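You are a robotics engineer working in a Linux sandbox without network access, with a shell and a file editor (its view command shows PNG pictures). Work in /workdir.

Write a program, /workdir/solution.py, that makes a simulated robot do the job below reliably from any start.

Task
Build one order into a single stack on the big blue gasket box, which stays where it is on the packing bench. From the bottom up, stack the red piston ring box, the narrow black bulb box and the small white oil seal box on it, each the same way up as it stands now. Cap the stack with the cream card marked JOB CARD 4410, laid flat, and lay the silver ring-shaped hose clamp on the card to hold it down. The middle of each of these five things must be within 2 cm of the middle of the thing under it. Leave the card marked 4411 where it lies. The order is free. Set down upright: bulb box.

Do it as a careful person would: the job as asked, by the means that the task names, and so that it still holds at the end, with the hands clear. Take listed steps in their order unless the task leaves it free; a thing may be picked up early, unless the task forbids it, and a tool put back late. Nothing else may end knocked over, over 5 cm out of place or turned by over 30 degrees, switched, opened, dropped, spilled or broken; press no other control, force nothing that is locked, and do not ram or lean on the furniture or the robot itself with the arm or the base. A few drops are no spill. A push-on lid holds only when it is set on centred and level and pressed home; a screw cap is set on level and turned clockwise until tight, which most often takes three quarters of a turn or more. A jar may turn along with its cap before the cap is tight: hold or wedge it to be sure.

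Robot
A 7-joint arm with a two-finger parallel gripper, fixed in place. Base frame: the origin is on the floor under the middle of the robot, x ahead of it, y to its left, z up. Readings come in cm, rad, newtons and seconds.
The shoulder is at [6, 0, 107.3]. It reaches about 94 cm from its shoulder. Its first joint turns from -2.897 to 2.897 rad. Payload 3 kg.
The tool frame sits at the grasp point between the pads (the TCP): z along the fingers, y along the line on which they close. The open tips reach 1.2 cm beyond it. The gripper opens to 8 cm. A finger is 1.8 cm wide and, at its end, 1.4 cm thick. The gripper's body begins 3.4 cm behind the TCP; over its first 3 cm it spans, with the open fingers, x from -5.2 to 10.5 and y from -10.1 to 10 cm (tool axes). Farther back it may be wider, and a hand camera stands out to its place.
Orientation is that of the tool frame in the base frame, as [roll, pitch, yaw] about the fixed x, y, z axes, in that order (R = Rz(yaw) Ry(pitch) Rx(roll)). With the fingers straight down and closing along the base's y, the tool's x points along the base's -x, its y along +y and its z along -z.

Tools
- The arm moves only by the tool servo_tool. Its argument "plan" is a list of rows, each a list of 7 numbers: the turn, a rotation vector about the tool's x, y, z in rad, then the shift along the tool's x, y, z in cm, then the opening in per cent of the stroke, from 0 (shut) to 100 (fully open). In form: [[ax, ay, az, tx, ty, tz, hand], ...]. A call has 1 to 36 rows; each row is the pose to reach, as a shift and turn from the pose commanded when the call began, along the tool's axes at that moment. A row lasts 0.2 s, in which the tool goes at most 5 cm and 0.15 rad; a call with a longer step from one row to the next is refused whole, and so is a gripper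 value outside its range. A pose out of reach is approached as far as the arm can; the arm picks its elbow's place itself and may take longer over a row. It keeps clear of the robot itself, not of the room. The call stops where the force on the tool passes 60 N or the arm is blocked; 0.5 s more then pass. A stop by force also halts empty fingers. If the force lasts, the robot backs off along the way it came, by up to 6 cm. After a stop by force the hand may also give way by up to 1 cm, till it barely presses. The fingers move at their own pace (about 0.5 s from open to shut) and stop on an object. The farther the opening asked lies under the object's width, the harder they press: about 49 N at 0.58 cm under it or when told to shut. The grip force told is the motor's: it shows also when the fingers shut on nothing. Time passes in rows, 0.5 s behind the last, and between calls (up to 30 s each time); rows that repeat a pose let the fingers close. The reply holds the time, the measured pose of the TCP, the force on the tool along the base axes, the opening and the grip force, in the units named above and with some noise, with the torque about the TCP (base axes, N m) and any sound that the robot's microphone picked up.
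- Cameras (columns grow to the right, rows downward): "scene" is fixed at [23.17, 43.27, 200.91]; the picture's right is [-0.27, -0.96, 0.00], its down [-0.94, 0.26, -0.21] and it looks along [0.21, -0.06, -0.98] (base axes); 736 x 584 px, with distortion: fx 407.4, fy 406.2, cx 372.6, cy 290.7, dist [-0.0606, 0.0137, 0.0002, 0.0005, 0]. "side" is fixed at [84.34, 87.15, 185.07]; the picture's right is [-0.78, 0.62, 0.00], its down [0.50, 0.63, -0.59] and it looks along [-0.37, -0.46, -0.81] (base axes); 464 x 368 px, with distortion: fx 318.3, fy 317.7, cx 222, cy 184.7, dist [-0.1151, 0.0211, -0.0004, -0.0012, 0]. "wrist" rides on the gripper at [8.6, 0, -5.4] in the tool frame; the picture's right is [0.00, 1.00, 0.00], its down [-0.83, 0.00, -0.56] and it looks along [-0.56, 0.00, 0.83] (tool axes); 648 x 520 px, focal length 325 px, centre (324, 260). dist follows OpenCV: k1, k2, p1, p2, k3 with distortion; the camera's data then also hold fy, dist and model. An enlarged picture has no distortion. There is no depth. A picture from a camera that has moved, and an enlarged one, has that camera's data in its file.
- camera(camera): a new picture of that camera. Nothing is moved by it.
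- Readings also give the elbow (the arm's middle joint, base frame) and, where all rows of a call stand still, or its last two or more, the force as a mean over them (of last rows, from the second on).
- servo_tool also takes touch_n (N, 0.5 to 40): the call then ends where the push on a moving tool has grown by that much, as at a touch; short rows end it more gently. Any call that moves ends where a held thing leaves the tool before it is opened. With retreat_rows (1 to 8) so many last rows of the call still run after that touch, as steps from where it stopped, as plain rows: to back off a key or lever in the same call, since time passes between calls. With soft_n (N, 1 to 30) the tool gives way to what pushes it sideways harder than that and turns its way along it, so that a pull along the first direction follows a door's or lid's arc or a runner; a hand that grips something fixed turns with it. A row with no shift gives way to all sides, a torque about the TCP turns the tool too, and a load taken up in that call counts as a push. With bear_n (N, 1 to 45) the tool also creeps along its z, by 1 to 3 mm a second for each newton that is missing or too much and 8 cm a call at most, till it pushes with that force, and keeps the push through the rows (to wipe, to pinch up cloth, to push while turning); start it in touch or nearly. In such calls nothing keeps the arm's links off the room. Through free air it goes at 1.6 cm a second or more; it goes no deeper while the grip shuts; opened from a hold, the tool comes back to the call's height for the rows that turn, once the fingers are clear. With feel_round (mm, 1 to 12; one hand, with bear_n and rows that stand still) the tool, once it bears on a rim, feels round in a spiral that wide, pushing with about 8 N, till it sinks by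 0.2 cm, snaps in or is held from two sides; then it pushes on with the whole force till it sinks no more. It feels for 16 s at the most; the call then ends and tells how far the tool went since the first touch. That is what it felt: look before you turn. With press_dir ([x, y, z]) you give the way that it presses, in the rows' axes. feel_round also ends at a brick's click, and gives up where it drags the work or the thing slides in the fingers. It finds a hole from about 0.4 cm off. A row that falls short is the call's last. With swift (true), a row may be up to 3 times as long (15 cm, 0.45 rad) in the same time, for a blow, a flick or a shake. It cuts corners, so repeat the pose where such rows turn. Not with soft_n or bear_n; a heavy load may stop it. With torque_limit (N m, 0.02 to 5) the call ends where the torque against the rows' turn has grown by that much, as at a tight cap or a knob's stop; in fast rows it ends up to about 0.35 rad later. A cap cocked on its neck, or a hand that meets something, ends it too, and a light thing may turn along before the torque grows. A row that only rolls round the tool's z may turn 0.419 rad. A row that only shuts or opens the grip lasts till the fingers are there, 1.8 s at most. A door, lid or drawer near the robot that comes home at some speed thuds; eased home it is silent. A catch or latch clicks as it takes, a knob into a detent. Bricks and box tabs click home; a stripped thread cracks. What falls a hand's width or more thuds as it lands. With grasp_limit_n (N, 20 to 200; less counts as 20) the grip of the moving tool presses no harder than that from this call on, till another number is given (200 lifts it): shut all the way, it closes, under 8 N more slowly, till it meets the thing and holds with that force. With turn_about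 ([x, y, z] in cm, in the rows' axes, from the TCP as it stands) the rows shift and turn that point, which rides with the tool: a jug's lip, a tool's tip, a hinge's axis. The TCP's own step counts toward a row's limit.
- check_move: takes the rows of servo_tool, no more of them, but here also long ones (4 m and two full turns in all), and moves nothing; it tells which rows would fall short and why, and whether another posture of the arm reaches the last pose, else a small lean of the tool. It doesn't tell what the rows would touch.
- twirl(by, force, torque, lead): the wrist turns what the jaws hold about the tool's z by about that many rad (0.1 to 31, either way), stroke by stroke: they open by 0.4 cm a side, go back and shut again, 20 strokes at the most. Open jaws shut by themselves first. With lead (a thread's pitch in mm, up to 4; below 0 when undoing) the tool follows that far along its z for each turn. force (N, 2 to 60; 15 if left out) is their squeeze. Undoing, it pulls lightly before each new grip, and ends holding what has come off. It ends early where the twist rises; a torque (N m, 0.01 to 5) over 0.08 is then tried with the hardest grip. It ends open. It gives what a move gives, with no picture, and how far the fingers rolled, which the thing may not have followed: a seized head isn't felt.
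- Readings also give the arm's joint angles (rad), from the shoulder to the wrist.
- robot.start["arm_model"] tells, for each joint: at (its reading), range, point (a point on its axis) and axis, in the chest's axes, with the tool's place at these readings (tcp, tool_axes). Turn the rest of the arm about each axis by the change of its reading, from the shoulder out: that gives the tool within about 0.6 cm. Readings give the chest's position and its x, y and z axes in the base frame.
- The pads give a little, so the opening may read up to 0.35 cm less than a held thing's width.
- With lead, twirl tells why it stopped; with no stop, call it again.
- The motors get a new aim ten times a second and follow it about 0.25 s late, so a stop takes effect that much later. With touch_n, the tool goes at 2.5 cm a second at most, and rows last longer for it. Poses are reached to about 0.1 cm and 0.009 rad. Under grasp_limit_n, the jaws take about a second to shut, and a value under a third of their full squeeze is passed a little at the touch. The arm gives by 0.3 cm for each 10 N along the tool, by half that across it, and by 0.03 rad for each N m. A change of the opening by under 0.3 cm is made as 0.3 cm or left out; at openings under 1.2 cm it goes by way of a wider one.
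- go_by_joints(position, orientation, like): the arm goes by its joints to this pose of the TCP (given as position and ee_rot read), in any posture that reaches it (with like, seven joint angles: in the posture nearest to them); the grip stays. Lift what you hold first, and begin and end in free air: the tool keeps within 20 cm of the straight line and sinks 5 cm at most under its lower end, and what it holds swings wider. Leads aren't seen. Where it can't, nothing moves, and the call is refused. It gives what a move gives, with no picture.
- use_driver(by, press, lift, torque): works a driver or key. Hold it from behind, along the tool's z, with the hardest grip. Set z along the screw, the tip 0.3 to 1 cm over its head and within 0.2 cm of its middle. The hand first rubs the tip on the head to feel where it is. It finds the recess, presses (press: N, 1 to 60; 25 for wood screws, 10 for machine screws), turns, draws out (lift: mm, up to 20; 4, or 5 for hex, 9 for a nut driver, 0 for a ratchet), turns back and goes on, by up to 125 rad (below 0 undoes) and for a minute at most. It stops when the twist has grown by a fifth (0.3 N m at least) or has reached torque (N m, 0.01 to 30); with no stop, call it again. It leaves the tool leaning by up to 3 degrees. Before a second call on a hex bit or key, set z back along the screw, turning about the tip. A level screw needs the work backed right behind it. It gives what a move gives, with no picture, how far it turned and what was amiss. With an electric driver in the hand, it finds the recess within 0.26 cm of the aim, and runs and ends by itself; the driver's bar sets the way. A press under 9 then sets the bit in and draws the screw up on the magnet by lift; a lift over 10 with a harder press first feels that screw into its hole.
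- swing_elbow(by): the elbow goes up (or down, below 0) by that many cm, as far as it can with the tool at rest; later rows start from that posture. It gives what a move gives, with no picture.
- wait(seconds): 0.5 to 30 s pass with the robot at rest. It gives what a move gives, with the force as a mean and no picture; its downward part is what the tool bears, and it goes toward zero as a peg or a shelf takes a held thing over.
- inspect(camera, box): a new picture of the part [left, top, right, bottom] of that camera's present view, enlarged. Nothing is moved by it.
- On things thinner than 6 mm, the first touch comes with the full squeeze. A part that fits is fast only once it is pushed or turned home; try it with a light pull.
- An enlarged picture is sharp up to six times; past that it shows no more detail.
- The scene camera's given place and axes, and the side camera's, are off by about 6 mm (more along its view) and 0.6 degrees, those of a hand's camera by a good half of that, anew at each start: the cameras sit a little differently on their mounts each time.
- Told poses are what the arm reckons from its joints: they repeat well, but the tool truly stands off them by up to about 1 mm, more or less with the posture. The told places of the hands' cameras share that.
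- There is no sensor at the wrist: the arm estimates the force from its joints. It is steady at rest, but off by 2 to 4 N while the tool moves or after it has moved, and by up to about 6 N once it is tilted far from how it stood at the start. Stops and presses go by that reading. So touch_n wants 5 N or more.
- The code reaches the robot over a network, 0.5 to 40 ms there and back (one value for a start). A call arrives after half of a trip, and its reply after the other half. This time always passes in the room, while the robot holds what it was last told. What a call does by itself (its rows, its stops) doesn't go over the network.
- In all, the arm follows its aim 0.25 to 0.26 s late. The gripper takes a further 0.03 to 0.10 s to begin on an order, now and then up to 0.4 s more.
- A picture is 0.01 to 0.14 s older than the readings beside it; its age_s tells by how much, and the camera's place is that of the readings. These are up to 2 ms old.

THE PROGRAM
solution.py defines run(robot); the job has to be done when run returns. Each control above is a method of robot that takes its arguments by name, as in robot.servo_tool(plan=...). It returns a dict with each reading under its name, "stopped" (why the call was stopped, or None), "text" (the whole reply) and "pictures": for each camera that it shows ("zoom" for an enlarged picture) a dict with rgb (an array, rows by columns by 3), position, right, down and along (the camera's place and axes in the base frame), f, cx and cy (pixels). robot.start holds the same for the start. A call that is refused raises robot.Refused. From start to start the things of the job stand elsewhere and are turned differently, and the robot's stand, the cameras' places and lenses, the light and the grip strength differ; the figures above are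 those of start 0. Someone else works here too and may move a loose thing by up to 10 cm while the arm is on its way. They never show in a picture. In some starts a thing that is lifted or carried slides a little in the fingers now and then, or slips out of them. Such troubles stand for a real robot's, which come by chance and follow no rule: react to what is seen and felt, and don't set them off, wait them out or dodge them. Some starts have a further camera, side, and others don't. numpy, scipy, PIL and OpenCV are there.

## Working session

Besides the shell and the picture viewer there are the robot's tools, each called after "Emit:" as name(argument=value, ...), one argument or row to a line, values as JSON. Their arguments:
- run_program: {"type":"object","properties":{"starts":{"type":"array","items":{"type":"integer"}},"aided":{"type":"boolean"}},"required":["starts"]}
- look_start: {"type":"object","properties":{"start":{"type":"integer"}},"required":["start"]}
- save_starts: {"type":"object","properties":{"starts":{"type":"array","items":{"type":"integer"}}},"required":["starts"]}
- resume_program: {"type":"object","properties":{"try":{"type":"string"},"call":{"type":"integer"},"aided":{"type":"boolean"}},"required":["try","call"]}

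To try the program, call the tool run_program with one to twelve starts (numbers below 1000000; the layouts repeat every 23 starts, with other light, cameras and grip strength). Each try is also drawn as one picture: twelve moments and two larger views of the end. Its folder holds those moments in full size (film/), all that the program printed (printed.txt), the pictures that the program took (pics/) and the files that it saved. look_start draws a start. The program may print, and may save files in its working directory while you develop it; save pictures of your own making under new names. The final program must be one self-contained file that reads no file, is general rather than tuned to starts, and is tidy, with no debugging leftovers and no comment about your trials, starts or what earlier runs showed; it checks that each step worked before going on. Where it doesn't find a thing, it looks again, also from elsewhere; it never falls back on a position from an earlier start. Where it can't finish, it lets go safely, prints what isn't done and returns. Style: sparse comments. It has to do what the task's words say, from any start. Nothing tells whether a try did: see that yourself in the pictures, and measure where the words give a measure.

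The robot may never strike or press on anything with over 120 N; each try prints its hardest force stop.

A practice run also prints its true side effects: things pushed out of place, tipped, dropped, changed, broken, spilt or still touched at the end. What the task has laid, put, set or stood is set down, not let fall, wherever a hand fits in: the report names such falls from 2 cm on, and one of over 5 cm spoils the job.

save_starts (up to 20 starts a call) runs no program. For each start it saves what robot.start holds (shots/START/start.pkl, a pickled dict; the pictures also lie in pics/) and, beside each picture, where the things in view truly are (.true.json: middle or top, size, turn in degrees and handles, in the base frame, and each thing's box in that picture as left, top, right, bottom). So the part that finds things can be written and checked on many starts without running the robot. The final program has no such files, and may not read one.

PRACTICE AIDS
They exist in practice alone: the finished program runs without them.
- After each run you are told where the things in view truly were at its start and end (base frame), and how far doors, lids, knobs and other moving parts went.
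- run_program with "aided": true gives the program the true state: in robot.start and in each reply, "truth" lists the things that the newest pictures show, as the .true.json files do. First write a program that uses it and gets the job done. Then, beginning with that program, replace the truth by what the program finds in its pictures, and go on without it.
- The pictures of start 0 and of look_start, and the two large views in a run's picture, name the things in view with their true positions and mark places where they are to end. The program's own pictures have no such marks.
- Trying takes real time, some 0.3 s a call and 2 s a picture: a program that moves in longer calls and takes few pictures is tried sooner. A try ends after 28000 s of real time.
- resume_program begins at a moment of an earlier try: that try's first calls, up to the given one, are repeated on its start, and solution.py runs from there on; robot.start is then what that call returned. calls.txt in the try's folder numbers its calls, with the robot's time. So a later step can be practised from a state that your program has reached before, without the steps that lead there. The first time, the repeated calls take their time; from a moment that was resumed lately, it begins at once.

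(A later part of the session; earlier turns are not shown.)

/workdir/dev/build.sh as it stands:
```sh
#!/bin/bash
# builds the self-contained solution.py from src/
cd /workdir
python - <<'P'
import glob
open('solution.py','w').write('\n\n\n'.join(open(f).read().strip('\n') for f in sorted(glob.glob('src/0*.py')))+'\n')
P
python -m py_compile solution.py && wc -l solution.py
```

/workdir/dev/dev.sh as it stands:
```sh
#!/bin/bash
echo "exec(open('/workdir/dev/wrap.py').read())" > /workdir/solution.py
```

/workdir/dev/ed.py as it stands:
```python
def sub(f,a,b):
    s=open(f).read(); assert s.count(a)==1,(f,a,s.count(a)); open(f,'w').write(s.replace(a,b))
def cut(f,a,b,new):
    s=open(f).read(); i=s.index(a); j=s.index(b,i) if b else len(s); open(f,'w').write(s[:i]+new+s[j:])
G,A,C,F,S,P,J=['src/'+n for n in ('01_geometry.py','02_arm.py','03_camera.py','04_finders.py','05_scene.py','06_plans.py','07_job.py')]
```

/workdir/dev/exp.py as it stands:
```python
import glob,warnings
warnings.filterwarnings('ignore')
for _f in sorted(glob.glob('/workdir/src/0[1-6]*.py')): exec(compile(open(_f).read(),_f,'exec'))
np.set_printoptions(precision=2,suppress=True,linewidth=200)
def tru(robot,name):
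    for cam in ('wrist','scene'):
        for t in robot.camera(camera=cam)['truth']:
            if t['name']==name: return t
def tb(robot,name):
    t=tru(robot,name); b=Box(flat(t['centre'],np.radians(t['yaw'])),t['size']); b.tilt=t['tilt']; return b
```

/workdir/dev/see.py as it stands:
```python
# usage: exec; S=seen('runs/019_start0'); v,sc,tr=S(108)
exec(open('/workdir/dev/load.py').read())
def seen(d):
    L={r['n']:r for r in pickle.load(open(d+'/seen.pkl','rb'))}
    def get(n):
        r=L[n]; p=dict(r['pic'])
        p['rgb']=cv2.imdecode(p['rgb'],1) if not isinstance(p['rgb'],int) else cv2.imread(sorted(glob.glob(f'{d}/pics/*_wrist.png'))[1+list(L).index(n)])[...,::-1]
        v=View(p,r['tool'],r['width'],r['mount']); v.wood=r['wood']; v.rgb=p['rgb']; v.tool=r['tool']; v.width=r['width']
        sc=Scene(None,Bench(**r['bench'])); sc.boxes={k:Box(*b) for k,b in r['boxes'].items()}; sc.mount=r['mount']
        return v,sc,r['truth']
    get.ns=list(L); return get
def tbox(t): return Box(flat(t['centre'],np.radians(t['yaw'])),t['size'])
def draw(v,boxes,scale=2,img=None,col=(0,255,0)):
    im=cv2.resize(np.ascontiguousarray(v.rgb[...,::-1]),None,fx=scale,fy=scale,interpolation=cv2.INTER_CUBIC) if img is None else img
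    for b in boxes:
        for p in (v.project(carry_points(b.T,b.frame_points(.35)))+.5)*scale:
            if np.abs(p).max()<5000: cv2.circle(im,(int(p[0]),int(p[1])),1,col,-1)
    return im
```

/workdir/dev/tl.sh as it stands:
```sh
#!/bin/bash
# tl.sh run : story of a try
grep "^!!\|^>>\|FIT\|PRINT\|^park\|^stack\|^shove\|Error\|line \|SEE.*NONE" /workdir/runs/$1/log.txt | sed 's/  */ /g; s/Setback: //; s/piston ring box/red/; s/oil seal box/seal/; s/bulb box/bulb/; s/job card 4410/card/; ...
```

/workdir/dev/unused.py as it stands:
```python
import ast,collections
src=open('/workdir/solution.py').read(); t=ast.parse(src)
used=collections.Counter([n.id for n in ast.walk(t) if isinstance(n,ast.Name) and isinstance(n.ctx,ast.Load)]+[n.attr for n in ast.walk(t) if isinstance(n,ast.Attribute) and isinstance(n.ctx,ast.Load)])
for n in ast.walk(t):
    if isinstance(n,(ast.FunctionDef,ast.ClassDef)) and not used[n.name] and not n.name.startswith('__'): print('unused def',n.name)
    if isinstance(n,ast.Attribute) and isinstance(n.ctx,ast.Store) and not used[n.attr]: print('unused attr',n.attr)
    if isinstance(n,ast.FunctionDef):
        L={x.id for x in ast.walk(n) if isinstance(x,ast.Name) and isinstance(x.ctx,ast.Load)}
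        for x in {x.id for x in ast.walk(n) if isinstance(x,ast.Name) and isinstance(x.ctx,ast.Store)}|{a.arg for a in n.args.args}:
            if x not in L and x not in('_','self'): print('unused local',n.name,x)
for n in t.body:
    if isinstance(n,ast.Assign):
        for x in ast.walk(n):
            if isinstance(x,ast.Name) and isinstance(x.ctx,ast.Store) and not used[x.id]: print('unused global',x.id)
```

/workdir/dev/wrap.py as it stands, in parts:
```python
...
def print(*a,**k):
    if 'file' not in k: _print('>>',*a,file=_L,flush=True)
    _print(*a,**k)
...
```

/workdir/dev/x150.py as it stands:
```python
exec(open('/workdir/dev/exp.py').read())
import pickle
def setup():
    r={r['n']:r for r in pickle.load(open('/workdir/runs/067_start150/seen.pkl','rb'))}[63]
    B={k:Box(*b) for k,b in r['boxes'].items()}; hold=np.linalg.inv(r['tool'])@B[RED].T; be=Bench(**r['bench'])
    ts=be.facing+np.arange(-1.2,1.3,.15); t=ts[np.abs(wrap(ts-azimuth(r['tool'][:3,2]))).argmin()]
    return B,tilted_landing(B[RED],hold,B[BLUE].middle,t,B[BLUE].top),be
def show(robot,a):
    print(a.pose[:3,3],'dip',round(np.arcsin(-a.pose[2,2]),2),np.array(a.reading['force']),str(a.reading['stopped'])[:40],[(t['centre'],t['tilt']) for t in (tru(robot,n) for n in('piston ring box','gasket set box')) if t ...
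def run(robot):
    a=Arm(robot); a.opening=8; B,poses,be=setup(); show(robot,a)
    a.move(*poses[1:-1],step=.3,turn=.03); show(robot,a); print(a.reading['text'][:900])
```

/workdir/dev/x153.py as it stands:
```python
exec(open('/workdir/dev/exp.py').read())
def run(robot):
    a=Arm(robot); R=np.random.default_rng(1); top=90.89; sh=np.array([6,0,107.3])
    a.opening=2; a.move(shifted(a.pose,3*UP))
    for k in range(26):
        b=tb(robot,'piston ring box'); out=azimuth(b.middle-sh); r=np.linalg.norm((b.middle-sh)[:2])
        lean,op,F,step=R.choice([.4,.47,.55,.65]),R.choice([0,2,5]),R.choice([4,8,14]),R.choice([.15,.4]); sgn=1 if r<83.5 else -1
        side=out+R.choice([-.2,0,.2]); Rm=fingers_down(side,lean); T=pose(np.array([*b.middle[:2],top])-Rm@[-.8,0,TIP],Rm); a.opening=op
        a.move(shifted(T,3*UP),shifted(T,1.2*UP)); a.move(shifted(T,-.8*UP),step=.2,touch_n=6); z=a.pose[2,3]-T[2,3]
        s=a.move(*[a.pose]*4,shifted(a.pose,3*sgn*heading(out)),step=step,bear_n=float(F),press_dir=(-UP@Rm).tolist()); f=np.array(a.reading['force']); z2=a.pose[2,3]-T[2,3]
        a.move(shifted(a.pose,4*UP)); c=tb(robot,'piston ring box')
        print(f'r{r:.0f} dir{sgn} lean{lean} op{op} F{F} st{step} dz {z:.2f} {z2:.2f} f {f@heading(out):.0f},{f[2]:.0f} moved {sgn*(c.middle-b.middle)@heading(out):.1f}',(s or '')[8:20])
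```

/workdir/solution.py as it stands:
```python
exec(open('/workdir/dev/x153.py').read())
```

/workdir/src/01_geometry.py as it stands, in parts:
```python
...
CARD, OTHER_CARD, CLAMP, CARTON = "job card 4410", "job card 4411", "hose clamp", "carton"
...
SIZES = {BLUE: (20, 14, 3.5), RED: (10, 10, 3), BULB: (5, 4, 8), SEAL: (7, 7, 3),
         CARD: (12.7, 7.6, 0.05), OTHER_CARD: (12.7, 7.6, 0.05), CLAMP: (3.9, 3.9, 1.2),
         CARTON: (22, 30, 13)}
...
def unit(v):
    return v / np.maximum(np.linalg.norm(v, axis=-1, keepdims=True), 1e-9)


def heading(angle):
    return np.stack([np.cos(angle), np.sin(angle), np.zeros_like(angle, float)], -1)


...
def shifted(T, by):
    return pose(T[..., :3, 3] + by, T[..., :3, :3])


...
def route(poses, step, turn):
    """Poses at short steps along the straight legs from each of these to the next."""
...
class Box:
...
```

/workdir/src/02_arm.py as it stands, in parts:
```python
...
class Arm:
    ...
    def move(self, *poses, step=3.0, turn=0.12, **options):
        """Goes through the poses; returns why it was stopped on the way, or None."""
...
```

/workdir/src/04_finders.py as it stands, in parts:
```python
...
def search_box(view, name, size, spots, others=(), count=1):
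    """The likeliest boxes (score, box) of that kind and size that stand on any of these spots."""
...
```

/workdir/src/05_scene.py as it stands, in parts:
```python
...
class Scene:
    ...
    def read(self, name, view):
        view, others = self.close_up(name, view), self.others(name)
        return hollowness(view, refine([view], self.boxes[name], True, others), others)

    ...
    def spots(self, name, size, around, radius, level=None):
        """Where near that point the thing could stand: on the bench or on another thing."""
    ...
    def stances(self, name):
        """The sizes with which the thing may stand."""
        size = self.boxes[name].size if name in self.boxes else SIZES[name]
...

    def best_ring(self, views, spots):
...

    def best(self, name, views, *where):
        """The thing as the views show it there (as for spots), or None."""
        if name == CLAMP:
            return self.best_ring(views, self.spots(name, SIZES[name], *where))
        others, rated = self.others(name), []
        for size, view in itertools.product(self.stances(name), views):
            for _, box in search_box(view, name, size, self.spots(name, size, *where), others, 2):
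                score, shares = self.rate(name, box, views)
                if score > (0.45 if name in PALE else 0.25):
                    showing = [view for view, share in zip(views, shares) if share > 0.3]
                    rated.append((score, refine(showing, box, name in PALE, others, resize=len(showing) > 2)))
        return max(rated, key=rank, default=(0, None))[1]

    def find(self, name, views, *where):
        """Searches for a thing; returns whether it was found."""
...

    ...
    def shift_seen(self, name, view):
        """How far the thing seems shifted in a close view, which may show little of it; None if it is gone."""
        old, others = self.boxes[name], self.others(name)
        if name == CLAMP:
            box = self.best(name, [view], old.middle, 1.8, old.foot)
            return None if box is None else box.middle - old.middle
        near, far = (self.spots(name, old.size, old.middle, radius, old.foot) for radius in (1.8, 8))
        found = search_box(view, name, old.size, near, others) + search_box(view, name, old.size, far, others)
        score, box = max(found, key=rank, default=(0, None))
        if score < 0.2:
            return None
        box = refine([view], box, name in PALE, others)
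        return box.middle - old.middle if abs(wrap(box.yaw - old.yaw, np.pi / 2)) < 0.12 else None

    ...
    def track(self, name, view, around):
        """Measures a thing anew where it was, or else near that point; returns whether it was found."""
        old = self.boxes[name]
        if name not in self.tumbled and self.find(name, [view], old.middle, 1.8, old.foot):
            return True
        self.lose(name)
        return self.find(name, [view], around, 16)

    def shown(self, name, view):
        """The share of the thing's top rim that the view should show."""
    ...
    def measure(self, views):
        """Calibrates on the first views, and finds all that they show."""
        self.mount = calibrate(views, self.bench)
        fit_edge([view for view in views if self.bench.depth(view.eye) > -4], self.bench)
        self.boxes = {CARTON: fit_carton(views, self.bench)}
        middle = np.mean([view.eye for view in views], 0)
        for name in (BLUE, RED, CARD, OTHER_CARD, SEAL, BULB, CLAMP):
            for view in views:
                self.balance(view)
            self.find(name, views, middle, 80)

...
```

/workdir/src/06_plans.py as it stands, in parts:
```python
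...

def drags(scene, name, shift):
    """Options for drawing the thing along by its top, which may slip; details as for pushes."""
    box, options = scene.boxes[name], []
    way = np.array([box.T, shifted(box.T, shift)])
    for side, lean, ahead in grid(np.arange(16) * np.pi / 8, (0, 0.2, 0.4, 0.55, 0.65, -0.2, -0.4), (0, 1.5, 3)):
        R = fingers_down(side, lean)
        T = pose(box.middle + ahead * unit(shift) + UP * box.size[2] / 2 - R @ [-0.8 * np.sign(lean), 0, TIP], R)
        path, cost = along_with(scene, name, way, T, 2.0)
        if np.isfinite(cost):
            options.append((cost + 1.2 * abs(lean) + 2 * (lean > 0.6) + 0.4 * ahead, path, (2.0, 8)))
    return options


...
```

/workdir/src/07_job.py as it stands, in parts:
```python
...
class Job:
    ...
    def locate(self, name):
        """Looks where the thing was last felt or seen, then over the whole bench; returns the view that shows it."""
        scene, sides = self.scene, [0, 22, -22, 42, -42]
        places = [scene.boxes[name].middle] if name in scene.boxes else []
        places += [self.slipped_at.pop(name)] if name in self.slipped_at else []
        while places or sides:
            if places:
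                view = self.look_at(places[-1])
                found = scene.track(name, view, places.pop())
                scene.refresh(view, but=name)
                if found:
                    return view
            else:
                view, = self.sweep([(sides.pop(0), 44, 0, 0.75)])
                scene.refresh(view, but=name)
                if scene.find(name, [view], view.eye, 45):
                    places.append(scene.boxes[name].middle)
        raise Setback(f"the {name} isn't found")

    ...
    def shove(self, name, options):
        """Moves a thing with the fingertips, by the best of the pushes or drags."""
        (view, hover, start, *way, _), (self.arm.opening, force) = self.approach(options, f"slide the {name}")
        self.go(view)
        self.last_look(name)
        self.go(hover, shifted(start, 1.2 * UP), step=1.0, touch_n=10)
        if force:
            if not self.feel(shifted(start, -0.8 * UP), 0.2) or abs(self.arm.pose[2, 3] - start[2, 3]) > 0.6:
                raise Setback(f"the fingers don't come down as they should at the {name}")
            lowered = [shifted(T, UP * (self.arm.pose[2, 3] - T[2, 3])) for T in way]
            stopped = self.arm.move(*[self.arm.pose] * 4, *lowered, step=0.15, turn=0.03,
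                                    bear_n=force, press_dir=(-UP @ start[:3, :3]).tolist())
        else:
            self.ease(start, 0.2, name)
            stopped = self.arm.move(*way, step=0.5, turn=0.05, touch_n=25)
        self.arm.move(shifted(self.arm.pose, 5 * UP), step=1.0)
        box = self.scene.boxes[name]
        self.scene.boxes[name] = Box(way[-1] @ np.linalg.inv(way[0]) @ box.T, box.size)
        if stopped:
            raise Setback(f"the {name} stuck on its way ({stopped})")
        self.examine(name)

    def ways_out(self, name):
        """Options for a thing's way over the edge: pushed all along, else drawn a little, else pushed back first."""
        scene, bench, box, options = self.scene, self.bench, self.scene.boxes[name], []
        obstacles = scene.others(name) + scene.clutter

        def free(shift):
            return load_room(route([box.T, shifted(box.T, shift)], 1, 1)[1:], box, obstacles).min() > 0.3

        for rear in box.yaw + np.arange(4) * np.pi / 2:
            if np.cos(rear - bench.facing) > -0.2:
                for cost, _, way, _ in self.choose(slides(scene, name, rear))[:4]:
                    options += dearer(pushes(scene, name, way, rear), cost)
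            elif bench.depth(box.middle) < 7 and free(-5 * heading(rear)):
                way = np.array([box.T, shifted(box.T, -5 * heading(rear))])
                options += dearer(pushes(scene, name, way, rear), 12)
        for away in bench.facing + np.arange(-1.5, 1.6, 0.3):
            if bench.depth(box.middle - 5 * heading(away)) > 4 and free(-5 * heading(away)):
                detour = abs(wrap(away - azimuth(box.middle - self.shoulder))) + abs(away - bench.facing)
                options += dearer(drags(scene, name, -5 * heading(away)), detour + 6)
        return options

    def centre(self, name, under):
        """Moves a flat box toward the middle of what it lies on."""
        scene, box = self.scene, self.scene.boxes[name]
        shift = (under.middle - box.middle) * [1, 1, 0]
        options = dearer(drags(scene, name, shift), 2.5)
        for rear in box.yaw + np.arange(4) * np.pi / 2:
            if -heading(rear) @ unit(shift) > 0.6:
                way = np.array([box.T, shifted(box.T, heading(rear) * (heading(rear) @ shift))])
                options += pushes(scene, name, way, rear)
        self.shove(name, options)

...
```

```bash
cd /workdir && dev/dev.sh && cat > /tmp/e.py <<'E'
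exec(open('dev/ed.py').read())
sub(P,"def drags(scene, name, shift):","def drags(scene, name, shift, force):")
sub(P,"path, (2.0, 8)))","path, (2.0, force)))")
sub(J,"drags(scene, name, -5 * heading(away)), detour + 6)","drags(scene, name, -5 * heading(away), 14), detour + 6)")
sub(J,"drags(scene, name, shift), 2.5)","drags(scene, name, shift, 8), 2.5)")
sub(J,"*lowered, step=0.15, turn=0.03,","*lowered, step=0.15 if name == CARD else 0.4, turn=0.03,")
sub(J,'''        box = self.scene.boxes[name]
        self.scene.boxes[name] = Box(way[-1] @ np''','''        box, reached = self.scene.boxes[name], min(way, key=lambda T: np.linalg.norm((T - self.arm.pose)[:2, 3]))
        self.scene.boxes[name] = Box(reached @ np''')
E
python /tmp/e.py; grep -B5 -A12 "Setback" runs/069_start158/log.txt | grep -v "go_by\|view" | sed 's/  */ /g; s/servo //' | cut -c1-130;  dev/tl.sh 069_start154
```

```text
 #104 t=161 n=3 p=[23.96 65.27 92.82] F=[-2. 1. 2.] w=5.18 g=0 
 #105 t=162 n=3 p=[23.96 65.27 92.82] F=[-2. 1. 2.] w=4.99 g=4 
carry
 choose 16 -> 12 cost 0.15 (least 0.15) q [ 1.03 0.56 0.32 1.68 -0.21 0.93 -0.87] 0.1s
 #107 t=163 n=6 p=[23.95 65.34 95.44] F=[-0. 1. -2.] w=4.99 g=4 STOP stopped in row 4: the held thing left the tool
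>> Setback: a move was cut short (stopped in row 4: the held thing left the tool; the commanded pose is now the measured one).
recover
put_back
carry
 choose 1 -> 1 cost 0.23 (least 0.23) q [ 1.02 0.53 0.33 1.66 -0.2 0.99 -0.88] 0.0s
 #109 t=165 n=5 p=[23.94 65.34 99.42] F=[ 1. -0. -1.] w=4.99 g=4 
 #110 t=166 n=5 p=[23.95 65.27 96.84] F=[-2. -1. 3.] w=4.99 g=4 
 #111 t=171 n=21 p=[23.99 65.25 92.96] F=[-0. -0. 3.] w=4.99 g=3 touch=6 
 #112 t=172 n=2 p=[23.98 65.26 92.85] F=[-0. -0. 2.] w=4.99 g=4 touch=6 
let_go
 #113 t=174 n=5 p=[23.98 65.26 92.85] F=[-0. -0. 3.] w=7.39 g=0 
 #114 t=175 n=3 p=[23.98 65.26 92.85] F=[-0. -0. 3.] w=7.39 g=0 
 #115 t=176 n=6 p=[23.98 65.21 97.91] F=[-1. -0. -0.] w=7.39 g=0 
stack red
      2 shove red
stack bulb
 SEE clamp NONE truth None
stack seal
>> the seal isn't in the hand.
 FIT seal [41.88 61.39 89.11] [7.03 7.07 3. ] tilt 3 truth None 9s
 PRINT 0.142 [0.01 0.06 1. ]
stack seal
park clamp
stack card
shove card
stack clamp
```

```bash
cd /workdir && cat > /tmp/e.py <<'E'
exec(open('dev/ed.py').read())
sub(S,'''    def best(self, name, views, *where):
        """The thing as the views show it there (as for spots), or None."""
        if name == CLAMP:
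            return self.best_ring(views, self.spots(name, SIZES[name], *where))
        others, rated = self.others(name), []
        for size, view in itertools.product(self.stances(name), views):
            for _, box in search_box(view, name, size, self.spots(name, size, *where), others, 2):''','''    def best(self, name, views, around, radii, level=None):
        """The thing as the views show it within any of these radii, or None; a narrow search is the finer one."""
        if name == CLAMP:
            return self.best_ring(views, self.spots(name, SIZES[name], around, max(radii), level))
        others, rated = self.others(name), []
        for size, view, radius in itertools.product(self.stances(name), views, radii):
            for _, box in search_box(view, name, size, self.spots(name, size, around, radius, level), others, 2):''')
sub(S,"self.best(name, [view], old.middle, 1.8, old.foot)","self.best(name, [view], old.middle, [1.8], old.foot)")
sub(S,"self.find(name, [view], old.middle, 1.8, old.foot)","self.find(name, [view], old.middle, [1.8, 6], old.foot)")
sub(S,"self.find(name, [view], around, 16)","self.find(name, [view], around, [16])")
sub(S,"self.find(name, views, middle, 80)","self.find(name, views, middle, [80])")
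sub(J,"view.eye, 45)","view.eye, [45])")
E
python /tmp/e.py; cat > dev/t47.py <<'E'
# re-track everything shown in recorded views; compare with the next record
exec(open('/workdir/dev/see.py').read())
import warnings,sys,re; warnings.filterwarnings('ignore')
from multiprocessing import Pool
def f(d):
    g=seen(d); o=[]; cnt=0
    for n,m in zip(g.ns[6:],g.ns[7:]):
        v,sc,_=g(n); nx=g(m)[1].boxes
        if v.eye[2]<sc.bench.z+33: continue
        for name in list(sc.boxes):
            if name!=CARTON and sc.shown(name,v)>.85:
                old=sc.boxes[name]; ok=sc.track(name,v,old.middle); cnt+=1; e=np.linalg.norm(sc.boxes[name].middle-nx[name].middle)
                if not ok or e>.25: o.append(f'{n} {name[:8]} {ok} {e:.1f} {sc.boxes[name].middle} vs {nx[name].middle} was {old.middle}')
    return d[5:],cnt,o
with Pool(2) as p:
    for r in p.imap(f,['runs/067_start149','runs/067_start150']+sorted(glob.glob('runs/069*'))): print(*r,flush=True)
E
time timeout 570 python dev/t47.py
```

```text
067_start149 59 ['34 job card True 17.0 [19.05 81.03 87.8 ] vs [30.17 68.16 87.8 ] was [19.01 81.03 87.8 ]', '34 job card True 17.0 [30.17 68.16 87.8 ] vs [19.05 81.03 87.8 ] was [30.14 68.16 87.8 ]']
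067_start150 34 ['34 job card True 17.0 [11.2 83.2 87.1] vs [24.11 72.12 87.1 ] was [11.24 83.17 87.1 ]', '34 job card True 17.0 [24.11 72.12 87.1 ] vs [11.2 83.2 87.1] was [24.16 72.09 87.1 ]']
069_start151 39 ['34 job card True 17.0 [ 4.8  85.84 87.93] vs [17.3  74.32 87.93] was [ 4.81 85.82 87.93]', '34 job card True 17.0 [17.3  74.32 87.93] vs [ 4.8  85.84 87.93] was [17.32 74.3  87.93]']
069_start152 38 ['34 job card True 17.0 [ 8.52 93.8  87.5 ] vs [21.84 83.26 87.5 ] was [ 8.52 93.81 87.5 ]', '34 job card True 17.0 [21.84 83.26 87.5 ] vs [ 8.52 93.8  87.5 ] was [21.85 83.27 87.5 ]']
069_start153 68 ['35 job card True 17.0 [13.8  86.   87.91] vs [26.23 74.38 87.91] was [13.82 85.99 87.91]', '35 job card True 17.0 [26.23 74.38 87.91] vs [13.8  86.   87.91] was [26.24 74.39 87.91]', '54 piston r True 0.9 [92.24 17.07 89.39] vs [91.8  16.24 89.39] was [89.48 14.21 89.39]', '233 piston r True 0.3 [88.02 16.29 89.39] vs [87.84 16.54 89.39] was [84.91 15.47 89.39]']
069_start154 56 ['35 job card True 17.0 [15.4  90.79 87.6 ] vs [27.78 79.15 87.6 ] was [15.44 90.85 87.6 ]', '35 job card True 17.0 [27.78 79.15 87.6 ] vs [15.4  90.79 87.6 ] was [27.78 79.19 87.6 ]']
069_start155 33 []
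069_start156 37 []
069_start157 41 ['34 job card True 17.0 [12.24 74.64 88.45] vs [24.17 62.57 88.45] was [12.17 74.61 88.45]', '34 job card True 17.0 [24.17 62.57 88.45] vs [12.24 74.64 88.45] was [24.08 62.53 88.45]']
069_start158 37 ['34 job card True 17.0 [ 8.4  87.43 87.42] vs [19.94 74.95 87.42] was [ 8.37 87.45 87.42]', '34 job card True 17.0 [19.94 74.95 87.42] vs [ 8.4  87.43 87.42] was [19.95 74.99 87.42]']
069_start159 34 []
069_start160 40 []
069_start161 38 ['34 job card True 17.0 [20.25 88.96 88.39] vs [32.28 76.93 88.39] was [20.27 88.98 88.39]', '34 job card True 17.0 [32.28 76.93 88.39] vs [20.25 88.96 88.39] was [32.28 76.95 88.39]']
069_start173 39 []
real	1m14.868s
user	2m19.468s
sys	0m2.993s
```

```bash
cd /workdir; cat runs/04[2-9]*/printed.txt runs/05[0-7]*/printed.txt runs/06[79]*/printed.txt | grep "^Setback\|^Not done" | cut -c1-80 | sed 's/row [0-9]*/row/' | sort | uniq -c | sort -rn | head -20; ls -d runs/04[2-9]* runs/05[0-7]* runs/06[79]* | wc -l; dev/build.sh; python dev/unused.py; awk 'length>120' solution.py; cp -r src dev/src_v3
```

```text
     11 Not done: the oil seal box isn't centred on the bulb box.
     11 Not done: the job card 4410 isn't centred on the oil seal box.
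     11 Not done: the hose clamp isn't centred on the job card 4410.
      5 Setback: the hose clamp seems to have been moved.
      3 Setback: the piston ring box stuck on its way (stopped in row: the force on t
      2 Setback: the piston ring box stuck on its way (stopped in row: the force on th
      1 Setback: the piston ring box seems to have been moved.
      1 Setback: the oil seal box isn't in the hand.
      1 Setback: the job card 4410 isn't in the hand.
      1 Setback: a move was cut short (stopped in row: the held thing left the tool; t
      1 Setback: a move was cut short (stopped in row: the force on the tool passed i
      1 Not done: the piston ring box isn't centred on the gasket box.
      1 Not done: the bulb box isn't centred on the piston ring box.
80
1707 solution.py
unused def run
```

Emit:
run_program(
  starts=[162,163,164,165,166,167,168,169,170,171],
)

```text
start 162: the program ran to its end; ended at 426 s after 250 calls; force stops 0; side effects: none; picture: runs/071_start162/film.png
truly, at the start (base frame, cm): piston ring box middle [66.0, 23.3, 88.7], turned -102.0 degrees; gasket set box middle [58.2, 40.4, 89.0], turned 48.0 degrees; bulb box middle [53.7, 58.5, 91.2], turned 34.0 degrees; oil seal box middle [47.1, 49.7, 88.7], turned 123.0 degrees; job card middle [30.8, 73.9, 87.3], turned -48.0 degrees; hose clamp middle [35.4, 81.3, 87.8], turned 176.0 degrees
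truly, at the end (base frame, cm): piston ring box middle [58.1, 40.5, 92.2], turned -69.0 degrees; gasket set box middle [58.1, 40.4, 89.0], turned 48.0 degrees; bulb box middle [58.0, 40.5, 97.7], turned 12.0 degrees; oil seal box middle [58.0, 40.6, 103.2], turned 153.0 degrees; job card middle [58.0, 40.6, 104.8], turned -44.0 degrees; hose clamp middle [57.6, 40.8, 105.4], turned 154.0 degrees; shipping box middle [69.2, 64.0, 93.7], turned -48.0 degrees
truly, parts that move: packing bench top centre drawer slides from 0 (shut) to 400 (open) mm: 0 at the start, 0 to 0 on the way, 0 at the end; label printer print button slides from 0 (shut) to 6 (open) mm: -0 at the start, -0 to -0 on the way, -0 at the end; label printer lid turns from 0 (shut) to 95 (open) degrees: -0 at the start, -0 to -0 on the way, -0 at the end; packing bench top left drawer slides from 0 (shut) to 400 (open) mm: 0 at the start, 0 to 0 on the way, 0 at the end

start 163: the program ran to its end; ended at 558 s after 329 calls; force stops 1, the hardest at 60 N; side effects: gasket box was pushed out of place; picture: runs/071_start163/film.png
truly, at the start (base frame, cm): piston ring box middle [81.9, 20.8, 90.1], turned -56.0 degrees; gasket set box middle [60.1, 40.1, 90.4], turned 7.0 degrees; bulb box middle [21.3, 69.2, 92.6], turned -168.0 degrees; oil seal box middle [49.7, 62.2, 90.1], turned 107.0 degrees; job card middle [28.9, 76.4, 88.7], turned -42.0 degrees; hose clamp middle [38.1, 70.6, 89.2], turned -44.0 degrees
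truly, at the end (base frame, cm): piston ring box middle [59.5, 46.9, 93.6], turned 4.0 degrees; gasket set box middle [59.4, 45.4, 90.4], turned 9.0 degrees; bulb box middle [59.5, 46.9, 99.1], turned -168.0 degrees; oil seal box middle [59.5, 46.9, 104.6], turned 69.0 degrees; job card middle [59.6, 46.9, 106.2], turned -42.0 degrees; hose clamp middle [60.0, 46.5, 106.8], turned -44.0 degrees; shipping box middle [68.3, 71.2, 95.1], turned -41.0 degrees
truly, parts that move: label printer print button slides from 0 (shut) to 6 (open) mm: -0 at the start, -0 to -0 on the way, -0 at the end; label printer lid turns from 0 (shut) to 95 (open) degrees: -0 at the start, -0 to -0 on the way, -0 at the end; packing bench top centre drawer slides from 0 (shut) to 400 (open) mm: 0 at the start, 0 to 0 on the way, 0 at the end; packing bench top left drawer slides from 0 (shut) to 400 (open) mm: 0 at the start, 0 to 0 on the way, 0 at the end; packing bench middle left drawer slides from 0 (shut) to 400 (open) mm: 0 at the start, 0 to 0 on the way, 0 at the end
Setback: a move was cut short (stopped in row 12: the force on the tool passed its limit at 60 N (the readings are from after the stop); the commanded pose is now the measured one).
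Setback: no way to slide the piston ring box.
Setback: the piston ring box seems to have been moved.

start 164: the program ran to its end; ended at 387 s after 224 calls; force stops 0; side effects: none; picture: runs/071_start164/film.png
truly, at the start (base frame, cm): piston ring box middle [86.0, 5.5, 89.8], turned -75.0 degrees; gasket set box middle [70.5, 24.8, 90.0], turned 132.0 degrees; bulb box middle [34.8, 44.8, 92.3], turned 177.0 degrees; oil seal box middle [53.7, 38.5, 89.8], turned -144.0 degrees; job card middle [36.7, 62.6, 88.3], turned -47.0 degrees; hose clamp middle [39.1, 51.2, 88.9], turned 63.0 degrees; job card middle [25.0, 74.9, 88.3], turned -47.0 degrees
truly, at the end (base frame, cm): piston ring box middle [70.6, 24.8, 93.2], turned -38.0 degrees; gasket set box middle [70.5, 24.8, 90.0], turned 132.0 degrees; bulb box middle [70.6, 25.0, 98.7], turned 177.0 degrees; oil seal box middle [70.6, 25.0, 104.2], turned -115.0 degrees; job card middle [70.6, 25.1, 105.8], turned -40.0 degrees; hose clamp middle [70.8, 25.5, 106.4], turned 63.0 degrees; shipping box middle [75.4, 53.8, 94.8], turned -47.0 degrees
truly, parts that move: label printer print button slides from 0 (shut) to 6 (open) mm: -0 at the start, -0 to -0 on the way, -0 at the end; label printer lid turns from 0 (shut) to 95 (open) degrees: -0 at the start, -0 to -0 on the way, -0 at the end; packing bench top centre drawer slides from 0 (shut) to 400 (open) mm: 0 at the start, 0 to 0 on the way, 0 at the end; packing bench top right drawer slides from 0 (shut) to 400 (open) mm: 0 at the start, 0 to 0 on the way, 0 at the end; packing bench middle centre drawer slides from 0 (shut) to 400 (open) mm: 0 at the start, 0 to 0 on the way, 0 at the end; packing bench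 bottom centre drawer slides from 0 (shut) to 400 (open) mm: 0 at the start, 0 to 0 on the way, 0 at the end; packing bench top left drawer slides from 0 (shut) to 400 (open) mm: 0 at the start, 0 to 0 on the way, 0 at the end; packing bench middle left drawer slides from 0 (shut) to 400 (open) mm: 0 at the start, 0 to 0 on the way, 0 at the end

start 165: the program ran to its end; ended at 410 s after 243 calls; force stops 0; side effects: none; picture: runs/071_start165/film.png
truly, at the start (base frame, cm): piston ring box middle [75.3, 4.9, 90.1], turned 91.0 degrees; gasket set box middle [68.0, 26.4, 90.4], turned 132.0 degrees; bulb box middle [38.5, 50.0, 92.6], turned -33.0 degrees; oil seal box middle [49.7, 43.9, 90.1], turned 61.0 degrees; job card middle [33.7, 61.4, 88.7], turned -48.0 degrees; hose clamp middle [24.7, 50.9, 89.2], turned 10.0 degrees
truly, at the end (base frame, cm): piston ring box middle [68.0, 26.6, 93.6], turned 51.0 degrees; gasket set box middle [68.0, 26.4, 90.4], turned 132.0 degrees; bulb box middle [67.9, 26.7, 99.1], turned -34.0 degrees; oil seal box middle [67.9, 26.7, 104.6], turned 64.0 degrees; job card middle [67.9, 26.6, 106.2], turned -46.0 degrees; hose clamp middle [68.3, 26.7, 106.8], turned 11.0 degrees; shipping box middle [72.2, 51.9, 95.1], turned -48.0 degrees
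truly, parts that move: label printer print button slides from 0 (shut) to 6 (open) mm: -0 at the start, -0 to -0 on the way, -0 at the end; packing bench top centre drawer slides from 0 (shut) to 400 (open) mm: 0 at the start, 0 to 0 on the way, 0 at the end; label printer lid turns from 0 (shut) to 95 (open) degrees: -0 at the start, -0 to -0 on the way, -0 at the end; packing bench middle centre drawer slides from 0 (shut) to 400 (open) mm: 0 at the start, 0 to 0 on the way, 0 at the end; packing bench bottom centre drawer slides from 0 (shut) to 400 (open) mm: 0 at the start, 0 to 0 on the way, 0 at the end; packing bench top left drawer slides from 0 (shut) to 400 (open) mm: 0 at the start, 0 to 0 on the way, 0 at the end; packing bench middle left drawer slides from 0 (shut) to 400 (open) mm: 0 at the start, 0 to 0 on the way, 0 at the end

start 166: the program ran to its end; ended at 401 s after 237 calls; force stops 0; side effects: none; picture: runs/071_start166/film.png
truly, at the start (base frame, cm): piston ring box middle [79.9, 13.9, 88.8], turned 84.0 degrees; gasket set box middle [61.5, 41.1, 89.0], turned -84.0 degrees; bulb box middle [12.5, 73.6, 91.3], turned 110.0 degrees; oil seal box middle [44.0, 59.6, 88.8], turned -50.0 degrees; job card middle [27.2, 75.6, 87.3], turned -42.0 degrees; hose clamp middle [36.4, 78.6, 87.9], turned -85.0 degrees
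truly, at the end (base frame, cm): piston ring box middle [61.5, 41.5, 92.3], turned 91.0 degrees; gasket set box middle [61.5, 41.1, 89.0], turned -84.0 degrees; bulb box middle [61.5, 41.5, 97.8], turned 110.0 degrees; oil seal box middle [61.5, 41.5, 103.3], turned -21.0 degrees; job card middle [61.5, 41.5, 104.8], turned -38.0 degrees; hose clamp middle [61.2, 41.2, 105.4], turned -112.0 degrees; shipping box middle [66.4, 70.0, 93.8], turned -42.0 degrees
truly, parts that move: label printer print button slides from 0 (shut) to 6 (open) mm: -0 at the start, -0 to -0 on the way, -0 at the end; packing bench top centre drawer slides from 0 (shut) to 400 (open) mm: 0 at the start, 0 to 0 on the way, 0 at the end; label printer lid turns from 0 (shut) to 95 (open) degrees: -0 at the start, -0 to -0 on the way, -0 at the end; packing bench middle centre drawer slides from 0 (shut) to 400 (open) mm: 0 at the start, 0 to 0 on the way, 0 at the end; packing bench top left drawer slides from 0 (shut) to 400 (open) mm: 0 at the start, 0 to 0 on the way, 0 at the end; bottom right small parts cabinet drawer slides from 0 (shut) to 125 (open) mm: 0 at the start, 0 to 0 on the way, 0 at the end
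Setback: the hose clamp seems to have been moved.

start 167: the program ran to its end; ended at 371 s after 221 calls; force stops 0; side effects: none; picture: runs/071_start167/film.png
truly, at the start (base frame, cm): piston ring box middle [57.9, 21.5, 89.2], turned 47.0 degrees; gasket set box middle [46.0, 38.5, 89.4], turned -62.0 degrees; bulb box middle [6.9, 71.9, 91.7], turned 44.0 degrees; oil seal box middle [30.2, 52.5, 89.2], turned -96.0 degrees; job card middle [18.1, 71.5, 87.7], turned -42.0 degrees; hose clamp middle [35.5, 61.0, 88.3], turned -2.0 degrees
truly, at the end (base frame, cm): piston ring box middle [45.7, 37.8, 92.7], turned 104.0 degrees; gasket set box middle [46.0, 38.5, 89.4], turned -62.0 degrees; bulb box middle [45.7, 37.7, 98.2], turned 22.0 degrees; oil seal box middle [45.7, 37.8, 103.7], turned -111.0 degrees; job card middle [45.7, 37.8, 105.2], turned -42.0 degrees; hose clamp middle [46.0, 37.7, 105.8], turned -25.0 degrees; shipping box middle [57.3, 65.7, 94.2], turned -42.0 degrees
truly, parts that move: packing bench top centre drawer slides from 0 (shut) to 400 (open) mm: 0 at the start, 0 to 0 on the way, 0 at the end; label printer print button slides from 0 (shut) to 6 (open) mm: -0 at the start, -0 to -0 on the way, -0 at the end; packing bench middle centre drawer slides from 0 (shut) to 400 (open) mm: 0 at the start, 0 to 0 on the way, 0 at the end; label printer lid turns from 0 (shut) to 95 (open) degrees: -0 at the start, -0 to -0 on the way, -0 at the end; packing bench bottom centre drawer slides from 0 (shut) to 400 (open) mm: 0 at the start, 0 to 0 on the way, 0 at the end; packing bench top left drawer slides from 0 (shut) to 400 (open) mm: 0 at the start, 0 to 0 on the way, 0 at the end; packing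 bench middle left drawer slides from 0 (shut) to 400 (open) mm: 0 at the start, 0 to 0 on the way, 0 at the end

start 168: the program ran to its end; ended at 458 s after 265 calls; force stops 0; side effects: none; picture: runs/071_start168/film.png
truly, at the start (base frame, cm): piston ring box middle [84.4, 36.8, 89.0], turned 111.0 degrees; gasket set box middle [58.1, 36.5, 89.2], turned -135.0 degrees; bulb box middle [29.5, 71.0, 91.5], turned -149.0 degrees; oil seal box middle [43.6, 51.5, 89.0], turned -79.0 degrees; job card middle [35.4, 74.8, 87.5], turned -48.0 degrees; hose clamp middle [50.3, 67.6, 88.1], turned -20.0 degrees
truly, at the end (base frame, cm): piston ring box middle [58.0, 36.2, 92.4], turned 141.0 degrees; gasket set box middle [58.1, 36.5, 89.2], turned -135.0 degrees; bulb box middle [58.1, 36.4, 97.9], turned -148.0 degrees; oil seal box middle [58.1, 36.5, 103.4], turned -117.0 degrees; job card middle [58.0, 36.5, 105.0], turned -44.0 degrees; hose clamp middle [58.4, 36.3, 105.6], turned -20.0 degrees
truly, parts that move: label printer print button slides from 0 (shut) to 6 (open) mm: -0 at the start, -0 to -0 on the way, -0 at the end; label printer lid turns from 0 (shut) to 95 (open) degrees: -0 at the start, -0 to -0 on the way, -0 at the end; packing bench top centre drawer slides from 0 (shut) to 400 (open) mm: 0 at the start, 0 to 0 on the way, 0 at the end; packing bench middle centre drawer slides from 0 (shut) to 400 (open) mm: 0 at the start, 0 to 0 on the way, 0 at the end; packing bench bottom centre drawer slides from 0 (shut) to 400 (open) mm: 0 at the start, 0 to 0 on the way, 0 at the end; packing bench top left drawer slides from 0 (shut) to 400 (open) mm: 0 at the start, 0 to 0 on the way, 0 at the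 end; packing bench middle left drawer slides from 0 (shut) to 400 (open) mm: 0 at the start, 0 to 0 on the way, 0 at the end

start 169: the program ran to its end; ended at 382 s after 224 calls; force stops 0; side effects: none; picture: runs/071_start169/film.png
truly, at the start (base frame, cm): piston ring box middle [75.5, 10.3, 88.6], turned -174.0 degrees; gasket set box middle [61.0, 23.8, 88.8], turned -117.0 degrees; bulb box middle [50.9, 45.4, 91.1], turned 140.0 degrees; oil seal box middle [29.9, 49.6, 88.6], turned 71.0 degrees; job card middle [36.1, 61.1, 87.1], turned -51.0 degrees; hose clamp middle [41.1, 46.4, 87.7], turned 160.0 degrees
truly, at the end (base frame, cm): piston ring box middle [60.9, 24.0, 92.0], turned 156.0 degrees; gasket set box middle [61.0, 23.8, 88.8], turned -117.0 degrees; bulb box middle [61.0, 24.0, 97.5], turned 140.0 degrees; oil seal box middle [61.0, 23.9, 103.0], turned 60.0 degrees; job card middle [61.0, 24.0, 104.5], turned -54.0 degrees; hose clamp middle [60.6, 24.1, 105.2], turned 160.0 degrees; shipping box middle [74.0, 49.4, 93.6], turned -51.0 degrees
truly, parts that move: label printer print button slides from 0 (shut) to 6 (open) mm: -0 at the start, -0 to -0 on the way, -0 at the end; label printer lid turns from 0 (shut) to 95 (open) degrees: -0 at the start, -0 to -0 on the way, -0 at the end; packing bench top centre drawer slides from 0 (shut) to 400 (open) mm: 0 at the start, 0 to 0 on the way, 0 at the end; packing bench middle centre drawer slides from 0 (shut) to 400 (open) mm: 0 at the start, 0 to 0 on the way, 0 at the end; packing bench bottom centre drawer slides from 0 (shut) to 400 (open) mm: 0 at the start, 0 to 0 on the way, 0 at the end; packing bench top left drawer slides from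 0 (shut) to 400 (open) mm: 0 at the start, 0 to 0 on the way, 0 at the end; packing bench middle left drawer slides from 0 (shut) to 400 (open) mm: 0 at the start, 0 to 0 on the way, 0 at the end

start 170: the program ran to its end; ended at 409 s after 243 calls; force stops 0; side effects: none; picture: runs/071_start170/film.png
truly, at the start (base frame, cm): piston ring box middle [81.7, 15.6, 90.5], turned -167.0 degrees; gasket set box middle [56.7, 41.4, 90.7], turned 11.0 degrees; bulb box middle [42.4, 75.5, 93.0], turned 92.0 degrees; oil seal box middle [36.8, 54.0, 90.5], turned 27.0 degrees; job card middle [27.1, 75.3, 89.0], turned -41.0 degrees; hose clamp middle [17.3, 68.8, 89.6], turned -118.0 degrees
truly, at the end (base frame, cm): piston ring box middle [56.7, 41.2, 94.0], turned -169.0 degrees; gasket set box middle [56.7, 41.4, 90.7], turned 11.0 degrees; bulb box middle [56.8, 41.2, 99.5], turned 70.0 degrees; oil seal box middle [56.7, 41.3, 105.0], turned 70.0 degrees; job card middle [56.7, 41.3, 106.5], turned -32.0 degrees; hose clamp middle [56.3, 40.9, 107.1], turned -140.0 degrees
truly, parts that move: packing bench top centre drawer slides from 0 (shut) to 400 (open) mm: 0 at the start, 0 to 0 on the way, 0 at the end; label printer print button slides from 0 (shut) to 6 (open) mm: -0 at the start, -0 to -0 on the way, -0 at the end; label printer lid turns from 0 (shut) to 95 (open) degrees: -0 at the start, -0 to -0 on the way, -0 at the end; packing bench top right drawer slides from 0 (shut) to 400 (open) mm: 0 at the start, 0 to 0 on the way, 0 at the end; packing bench top left drawer slides from 0 (shut) to 400 (open) mm: 0 at the start, 0 to 0 on the way, 0 at the end; packing bench middle centre drawer slides from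 0 (shut) to 400 (open) mm: 0 at the start, 0 to 0 on the way, 0 at the end

start 171: the program ran to its end; ended at 514 s after 299 calls; force stops 1, the hardest at 60 N; side effects: none; picture: runs/071_start171/film.png
truly, at the start (base frame, cm): piston ring box middle [87.0, 36.7, 88.9], turned -93.0 degrees; gasket set box middle [63.0, 40.5, 89.2], turned -125.0 degrees; bulb box middle [41.8, 51.2, 91.4], turned -97.0 degrees; oil seal box middle [54.0, 53.5, 88.9], turned -41.0 degrees; job card middle [39.3, 70.4, 87.4], turned -46.0 degrees; hose clamp middle [29.7, 69.4, 88.0], turned -79.0 degrees
truly, at the end (base frame, cm): piston ring box middle [62.7, 40.7, 92.4], turned -37.0 degrees; gasket set box middle [63.1, 40.6, 89.2], turned -125.0 degrees; bulb box middle [62.6, 40.8, 97.9], turned -97.0 degrees; oil seal box middle [62.7, 40.8, 103.4], turned -24.0 degrees; job card middle [62.7, 40.8, 104.9], turned -36.0 degrees; hose clamp middle [62.2, 40.8, 105.5], turned -154.0 degrees; shipping box middle [78.1, 62.2, 93.9], turned -46.0 degrees
truly, parts that move: label printer print button slides from 0 (shut) to 6 (open) mm: -0 at the start, -0 to -0 on the way, -0 at the end; label printer lid turns from 0 (shut) to 95 (open) degrees: -0 at the start, -0 to -0 on the way, -0 at the end; packing bench top centre drawer slides from 0 (shut) to 400 (open) mm: 0 at the start, 0 to 0 on the way, 0 at the end; packing bench middle centre drawer slides from 0 (shut) to 400 (open) mm: 0 at the start, 0 to 0 on the way, 0 at the end; packing bench bottom centre drawer slides from 0 (shut) to 400 (open) mm: 0 at the start, 0 to 0 on the way, 0 at the end; packing bench top left drawer slides from 0 (shut) to 400 (open) mm: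 0 at the start, 0 to 0 on the way, 0 at the end
Setback: the piston ring box stuck on its way (stopped in row 19: the force on the tool passed its limit at 60 N (the readings are from after the stop); the commanded pose is now the measured one).
Setback: the piston ring box stuck on its way (stopped in row 4: the force on the tool changed by as much as was asked; the commanded pose now lies on the row's line, as far along as the tool got).
Setback: the hose clamp seems to have been moved.
```

```bash
cd /workdir && cp solution.py dev/solution_v3.py
cat > dev/x151.py <<'E'
exec(open('/workdir/dev/x150.py').read())
def run(robot):
    a=Arm(robot); a.opening=8; B,poses,be=setup(); P=route(poses[:-1],.3,.03); show(robot,a)
    def leg(tag,ps,step,turn):
        s=a.move(*ps,step=step,turn=turn); print(tag,end=' '); show(robot,a)
    leg('pad',[P[2],P[5]]*12,.1,.01)
    leg('low',[P[6],P[7]]*25,.05,.005)
    for k in range(8,21,2): leg(f'to{k}',[P[k]],.005,.0008)
    ahead=unit(P[20][:3,2]*[1,1,0])
    for k in (18,14,10): leg(f'push{k}',[shifted(P[k],ahead*.4)],.005,.001)
E
echo "exec(open('/workdir/dev/x151.py').read())" > solution.py
```

```text
(no output)
```

Emit:
resume_program(
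  try="067_start150",
  call=66,
  aided=true,
)

```text
start 150: the program ran to its end; ended at 386 s after 65 calls; force stops 0; side effects: none; picture: runs/072_start150/film.png
truly, at the start (base frame, cm): piston ring box middle [80.7, 21.2, 88.6], turned -15.0 degrees; gasket set box middle [57.5, 34.6, 88.8], turned -137.0 degrees; bulb box middle [44.3, 55.0, 91.1], turned 11.0 degrees; oil seal box middle [36.4, 47.0, 88.6], turned 165.0 degrees; job card middle [24.2, 72.1, 87.1], turned -41.0 degrees; hose clamp middle [32.1, 62.8, 87.7], turned 86.0 degrees
truly, at the end (base frame, cm): piston ring box middle [57.4, 35.5, 92.1], turned 11.0 degrees; gasket set box middle [57.5, 34.6, 88.8], turned -137.0 degrees; bulb box middle [44.3, 55.0, 91.1], turned 11.0 degrees; oil seal box middle [36.4, 47.0, 88.6], turned 165.0 degrees; job card middle [24.2, 72.1, 87.1], turned -41.0 degrees; hose clamp middle [32.1, 62.8, 87.7], turned 86.0 degrees; packing bench top centre drawer middle [63.6, 48.8, 74.6], slid to 0.0 (shut 0.0, open 40.0); shipping box middle [63.6, 67.3, 93.6], turned -41.0 degrees; label printer print button middle [99.9, 35.0, 96.9], slid to -0.0 (shut 0.0, open 0.6)
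truly, parts that move: packing bench top centre drawer slides from 0 (shut) to 400 (open) mm: 0 at the start, 0 to 0 on the way, 0 at the end; label printer print button slides from 0 (shut) to 6 (open) mm: -0 at the start, -0 to -0 on the way, -0 at the end; packing bench middle centre drawer slides from 0 (shut) to 400 (open) mm: 0 at the start, 0 to 0 on the way, 0 at the end
[57.73 32.69 97.43] dip 0.64 [-0.6  1.7 -1.6] None [([57.3, 35.0, 93.9], 23), ([57.5, 34.6, 88.8], 0)]
pad [57.85 32.27 96.09] dip 0.64 [-0.7  3.1 -1.1] None [([57.4, 35.4, 93.0], 11), ([57.5, 34.6, 88.8], 0)]
low [57.93 31.9  95.98] dip 0.7 [-0.8  3.3 -0.7] None [([57.4, 35.5, 92.1], 0), ([57.5, 34.6, 88.8], 0)]
to8 [58.   31.85 95.85] dip 0.72 [-0.5  2.5 -0.3] None [([57.4, 35.5, 92.1], 0), ([57.5, 34.6, 88.8], 0)]
to10 [57.97 31.66 95.73] dip 0.78 [-0.9  1.6 -1.7] None [([57.4, 35.5, 92.1], 0), ([57.5, 34.6, 88.8], 0)]
to12 [58.01 31.75 95.5 ] dip 0.83 [ 0.   2.  -0.7] None [([57.4, 35.5, 92.1], 0), ([57.5, 34.6, 88.8], 0)]
to14 [57.94 31.88 95.32] dip 0.89 [-0.5  1.7 -1.6] None [([57.4, 35.5, 92.1], 0), ([57.5, 34.6, 88.8], 0)]
to16 [57.95 31.93 95.06] dip 0.94 [-0.7  0.4  0.1] None [([57.4, 35.5, 92.1], 0), ([57.5, 34.6, 88.8], 0)]
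to18 [57.98 31.98 94.89] dip 1.0 [-0.5  1.8 -0.3] None [([57.4, 35.5, 92.1], 0), ([57.5, 34.6, 88.8], 0)]
to20 [57.94 32.09 94.74] dip 1.05 [-0.6  1.1  0. ] None [([57.4, 35.5, 92.1], 0), ([57.5, 34.6, 88.8], 0)]
push18 [57.87 32.42 94.99] dip 1.0 [-0.6  1.2 -1.1] None [([57.4, 35.5, 92.1], 0), ([57.5, 34.6, 88.8], 0)]
push14 [57.92 32.21 95.36] dip 0.89 [-0.9  2.4 -1.1] None [([57.4, 35.5, 92.1], 0), ([57.5, 34.6, 88.8], 0)]
push10 [57.95 32.03 95.7 ] dip 0.77 [-1.   1.9 -0.8] None [([57.4, 35.5, 92.1], 0), ([57.5, 34.6, 88.8], 0)]
```

```bash
cd /workdir && cat > dev/x151.py <<'E'
exec(open('/workdir/dev/x150.py').read())
def run(robot):
    a=Arm(robot); a.opening=8; B,poses,be=setup(); P=route(poses[:-1],.3,.03)
    def leg(tag,ps,step,turn):
        s=a.move(*ps,step=step,turn=turn); print(tag,end=' '); show(robot,a)
    leg('6',[P[6]],.3,.03)
    for k in range(8,25,2): leg(f'to{k}',[P[k]],.01,.001)
E
grep -n "" runs/071_start163/calls.txt | sed -n '58,72p' | tr '\n' ' '; ls runs/071_start163/film
```

```text
58:58 114.0 s servo_tool 59:59 114.0 s camera 60:60 118.8 s servo_tool 61:61 121.1 s servo_tool 62:62 122.8 s servo_tool 63:63 125.7 s servo_tool 64:64 126.8 s servo_tool 65:65 128.5 s servo_tool 66:66 130.9 s servo_tool 67:67 134.7 s go_by_joints 68:68 134.7 s check_move 69:69 135.7 s wait 70:70 135.8 s camera 71:71 143.0 s go_by_joints 72:72 143.1 s check_move 00_0s.png
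01_27s.png
02_57s.png
03_93s.png
04_121s.png
05_143s.png
06_202s.png
07_243s.png
08_303s.png
09_379s.png
10_445s.png
11_558s.png
```

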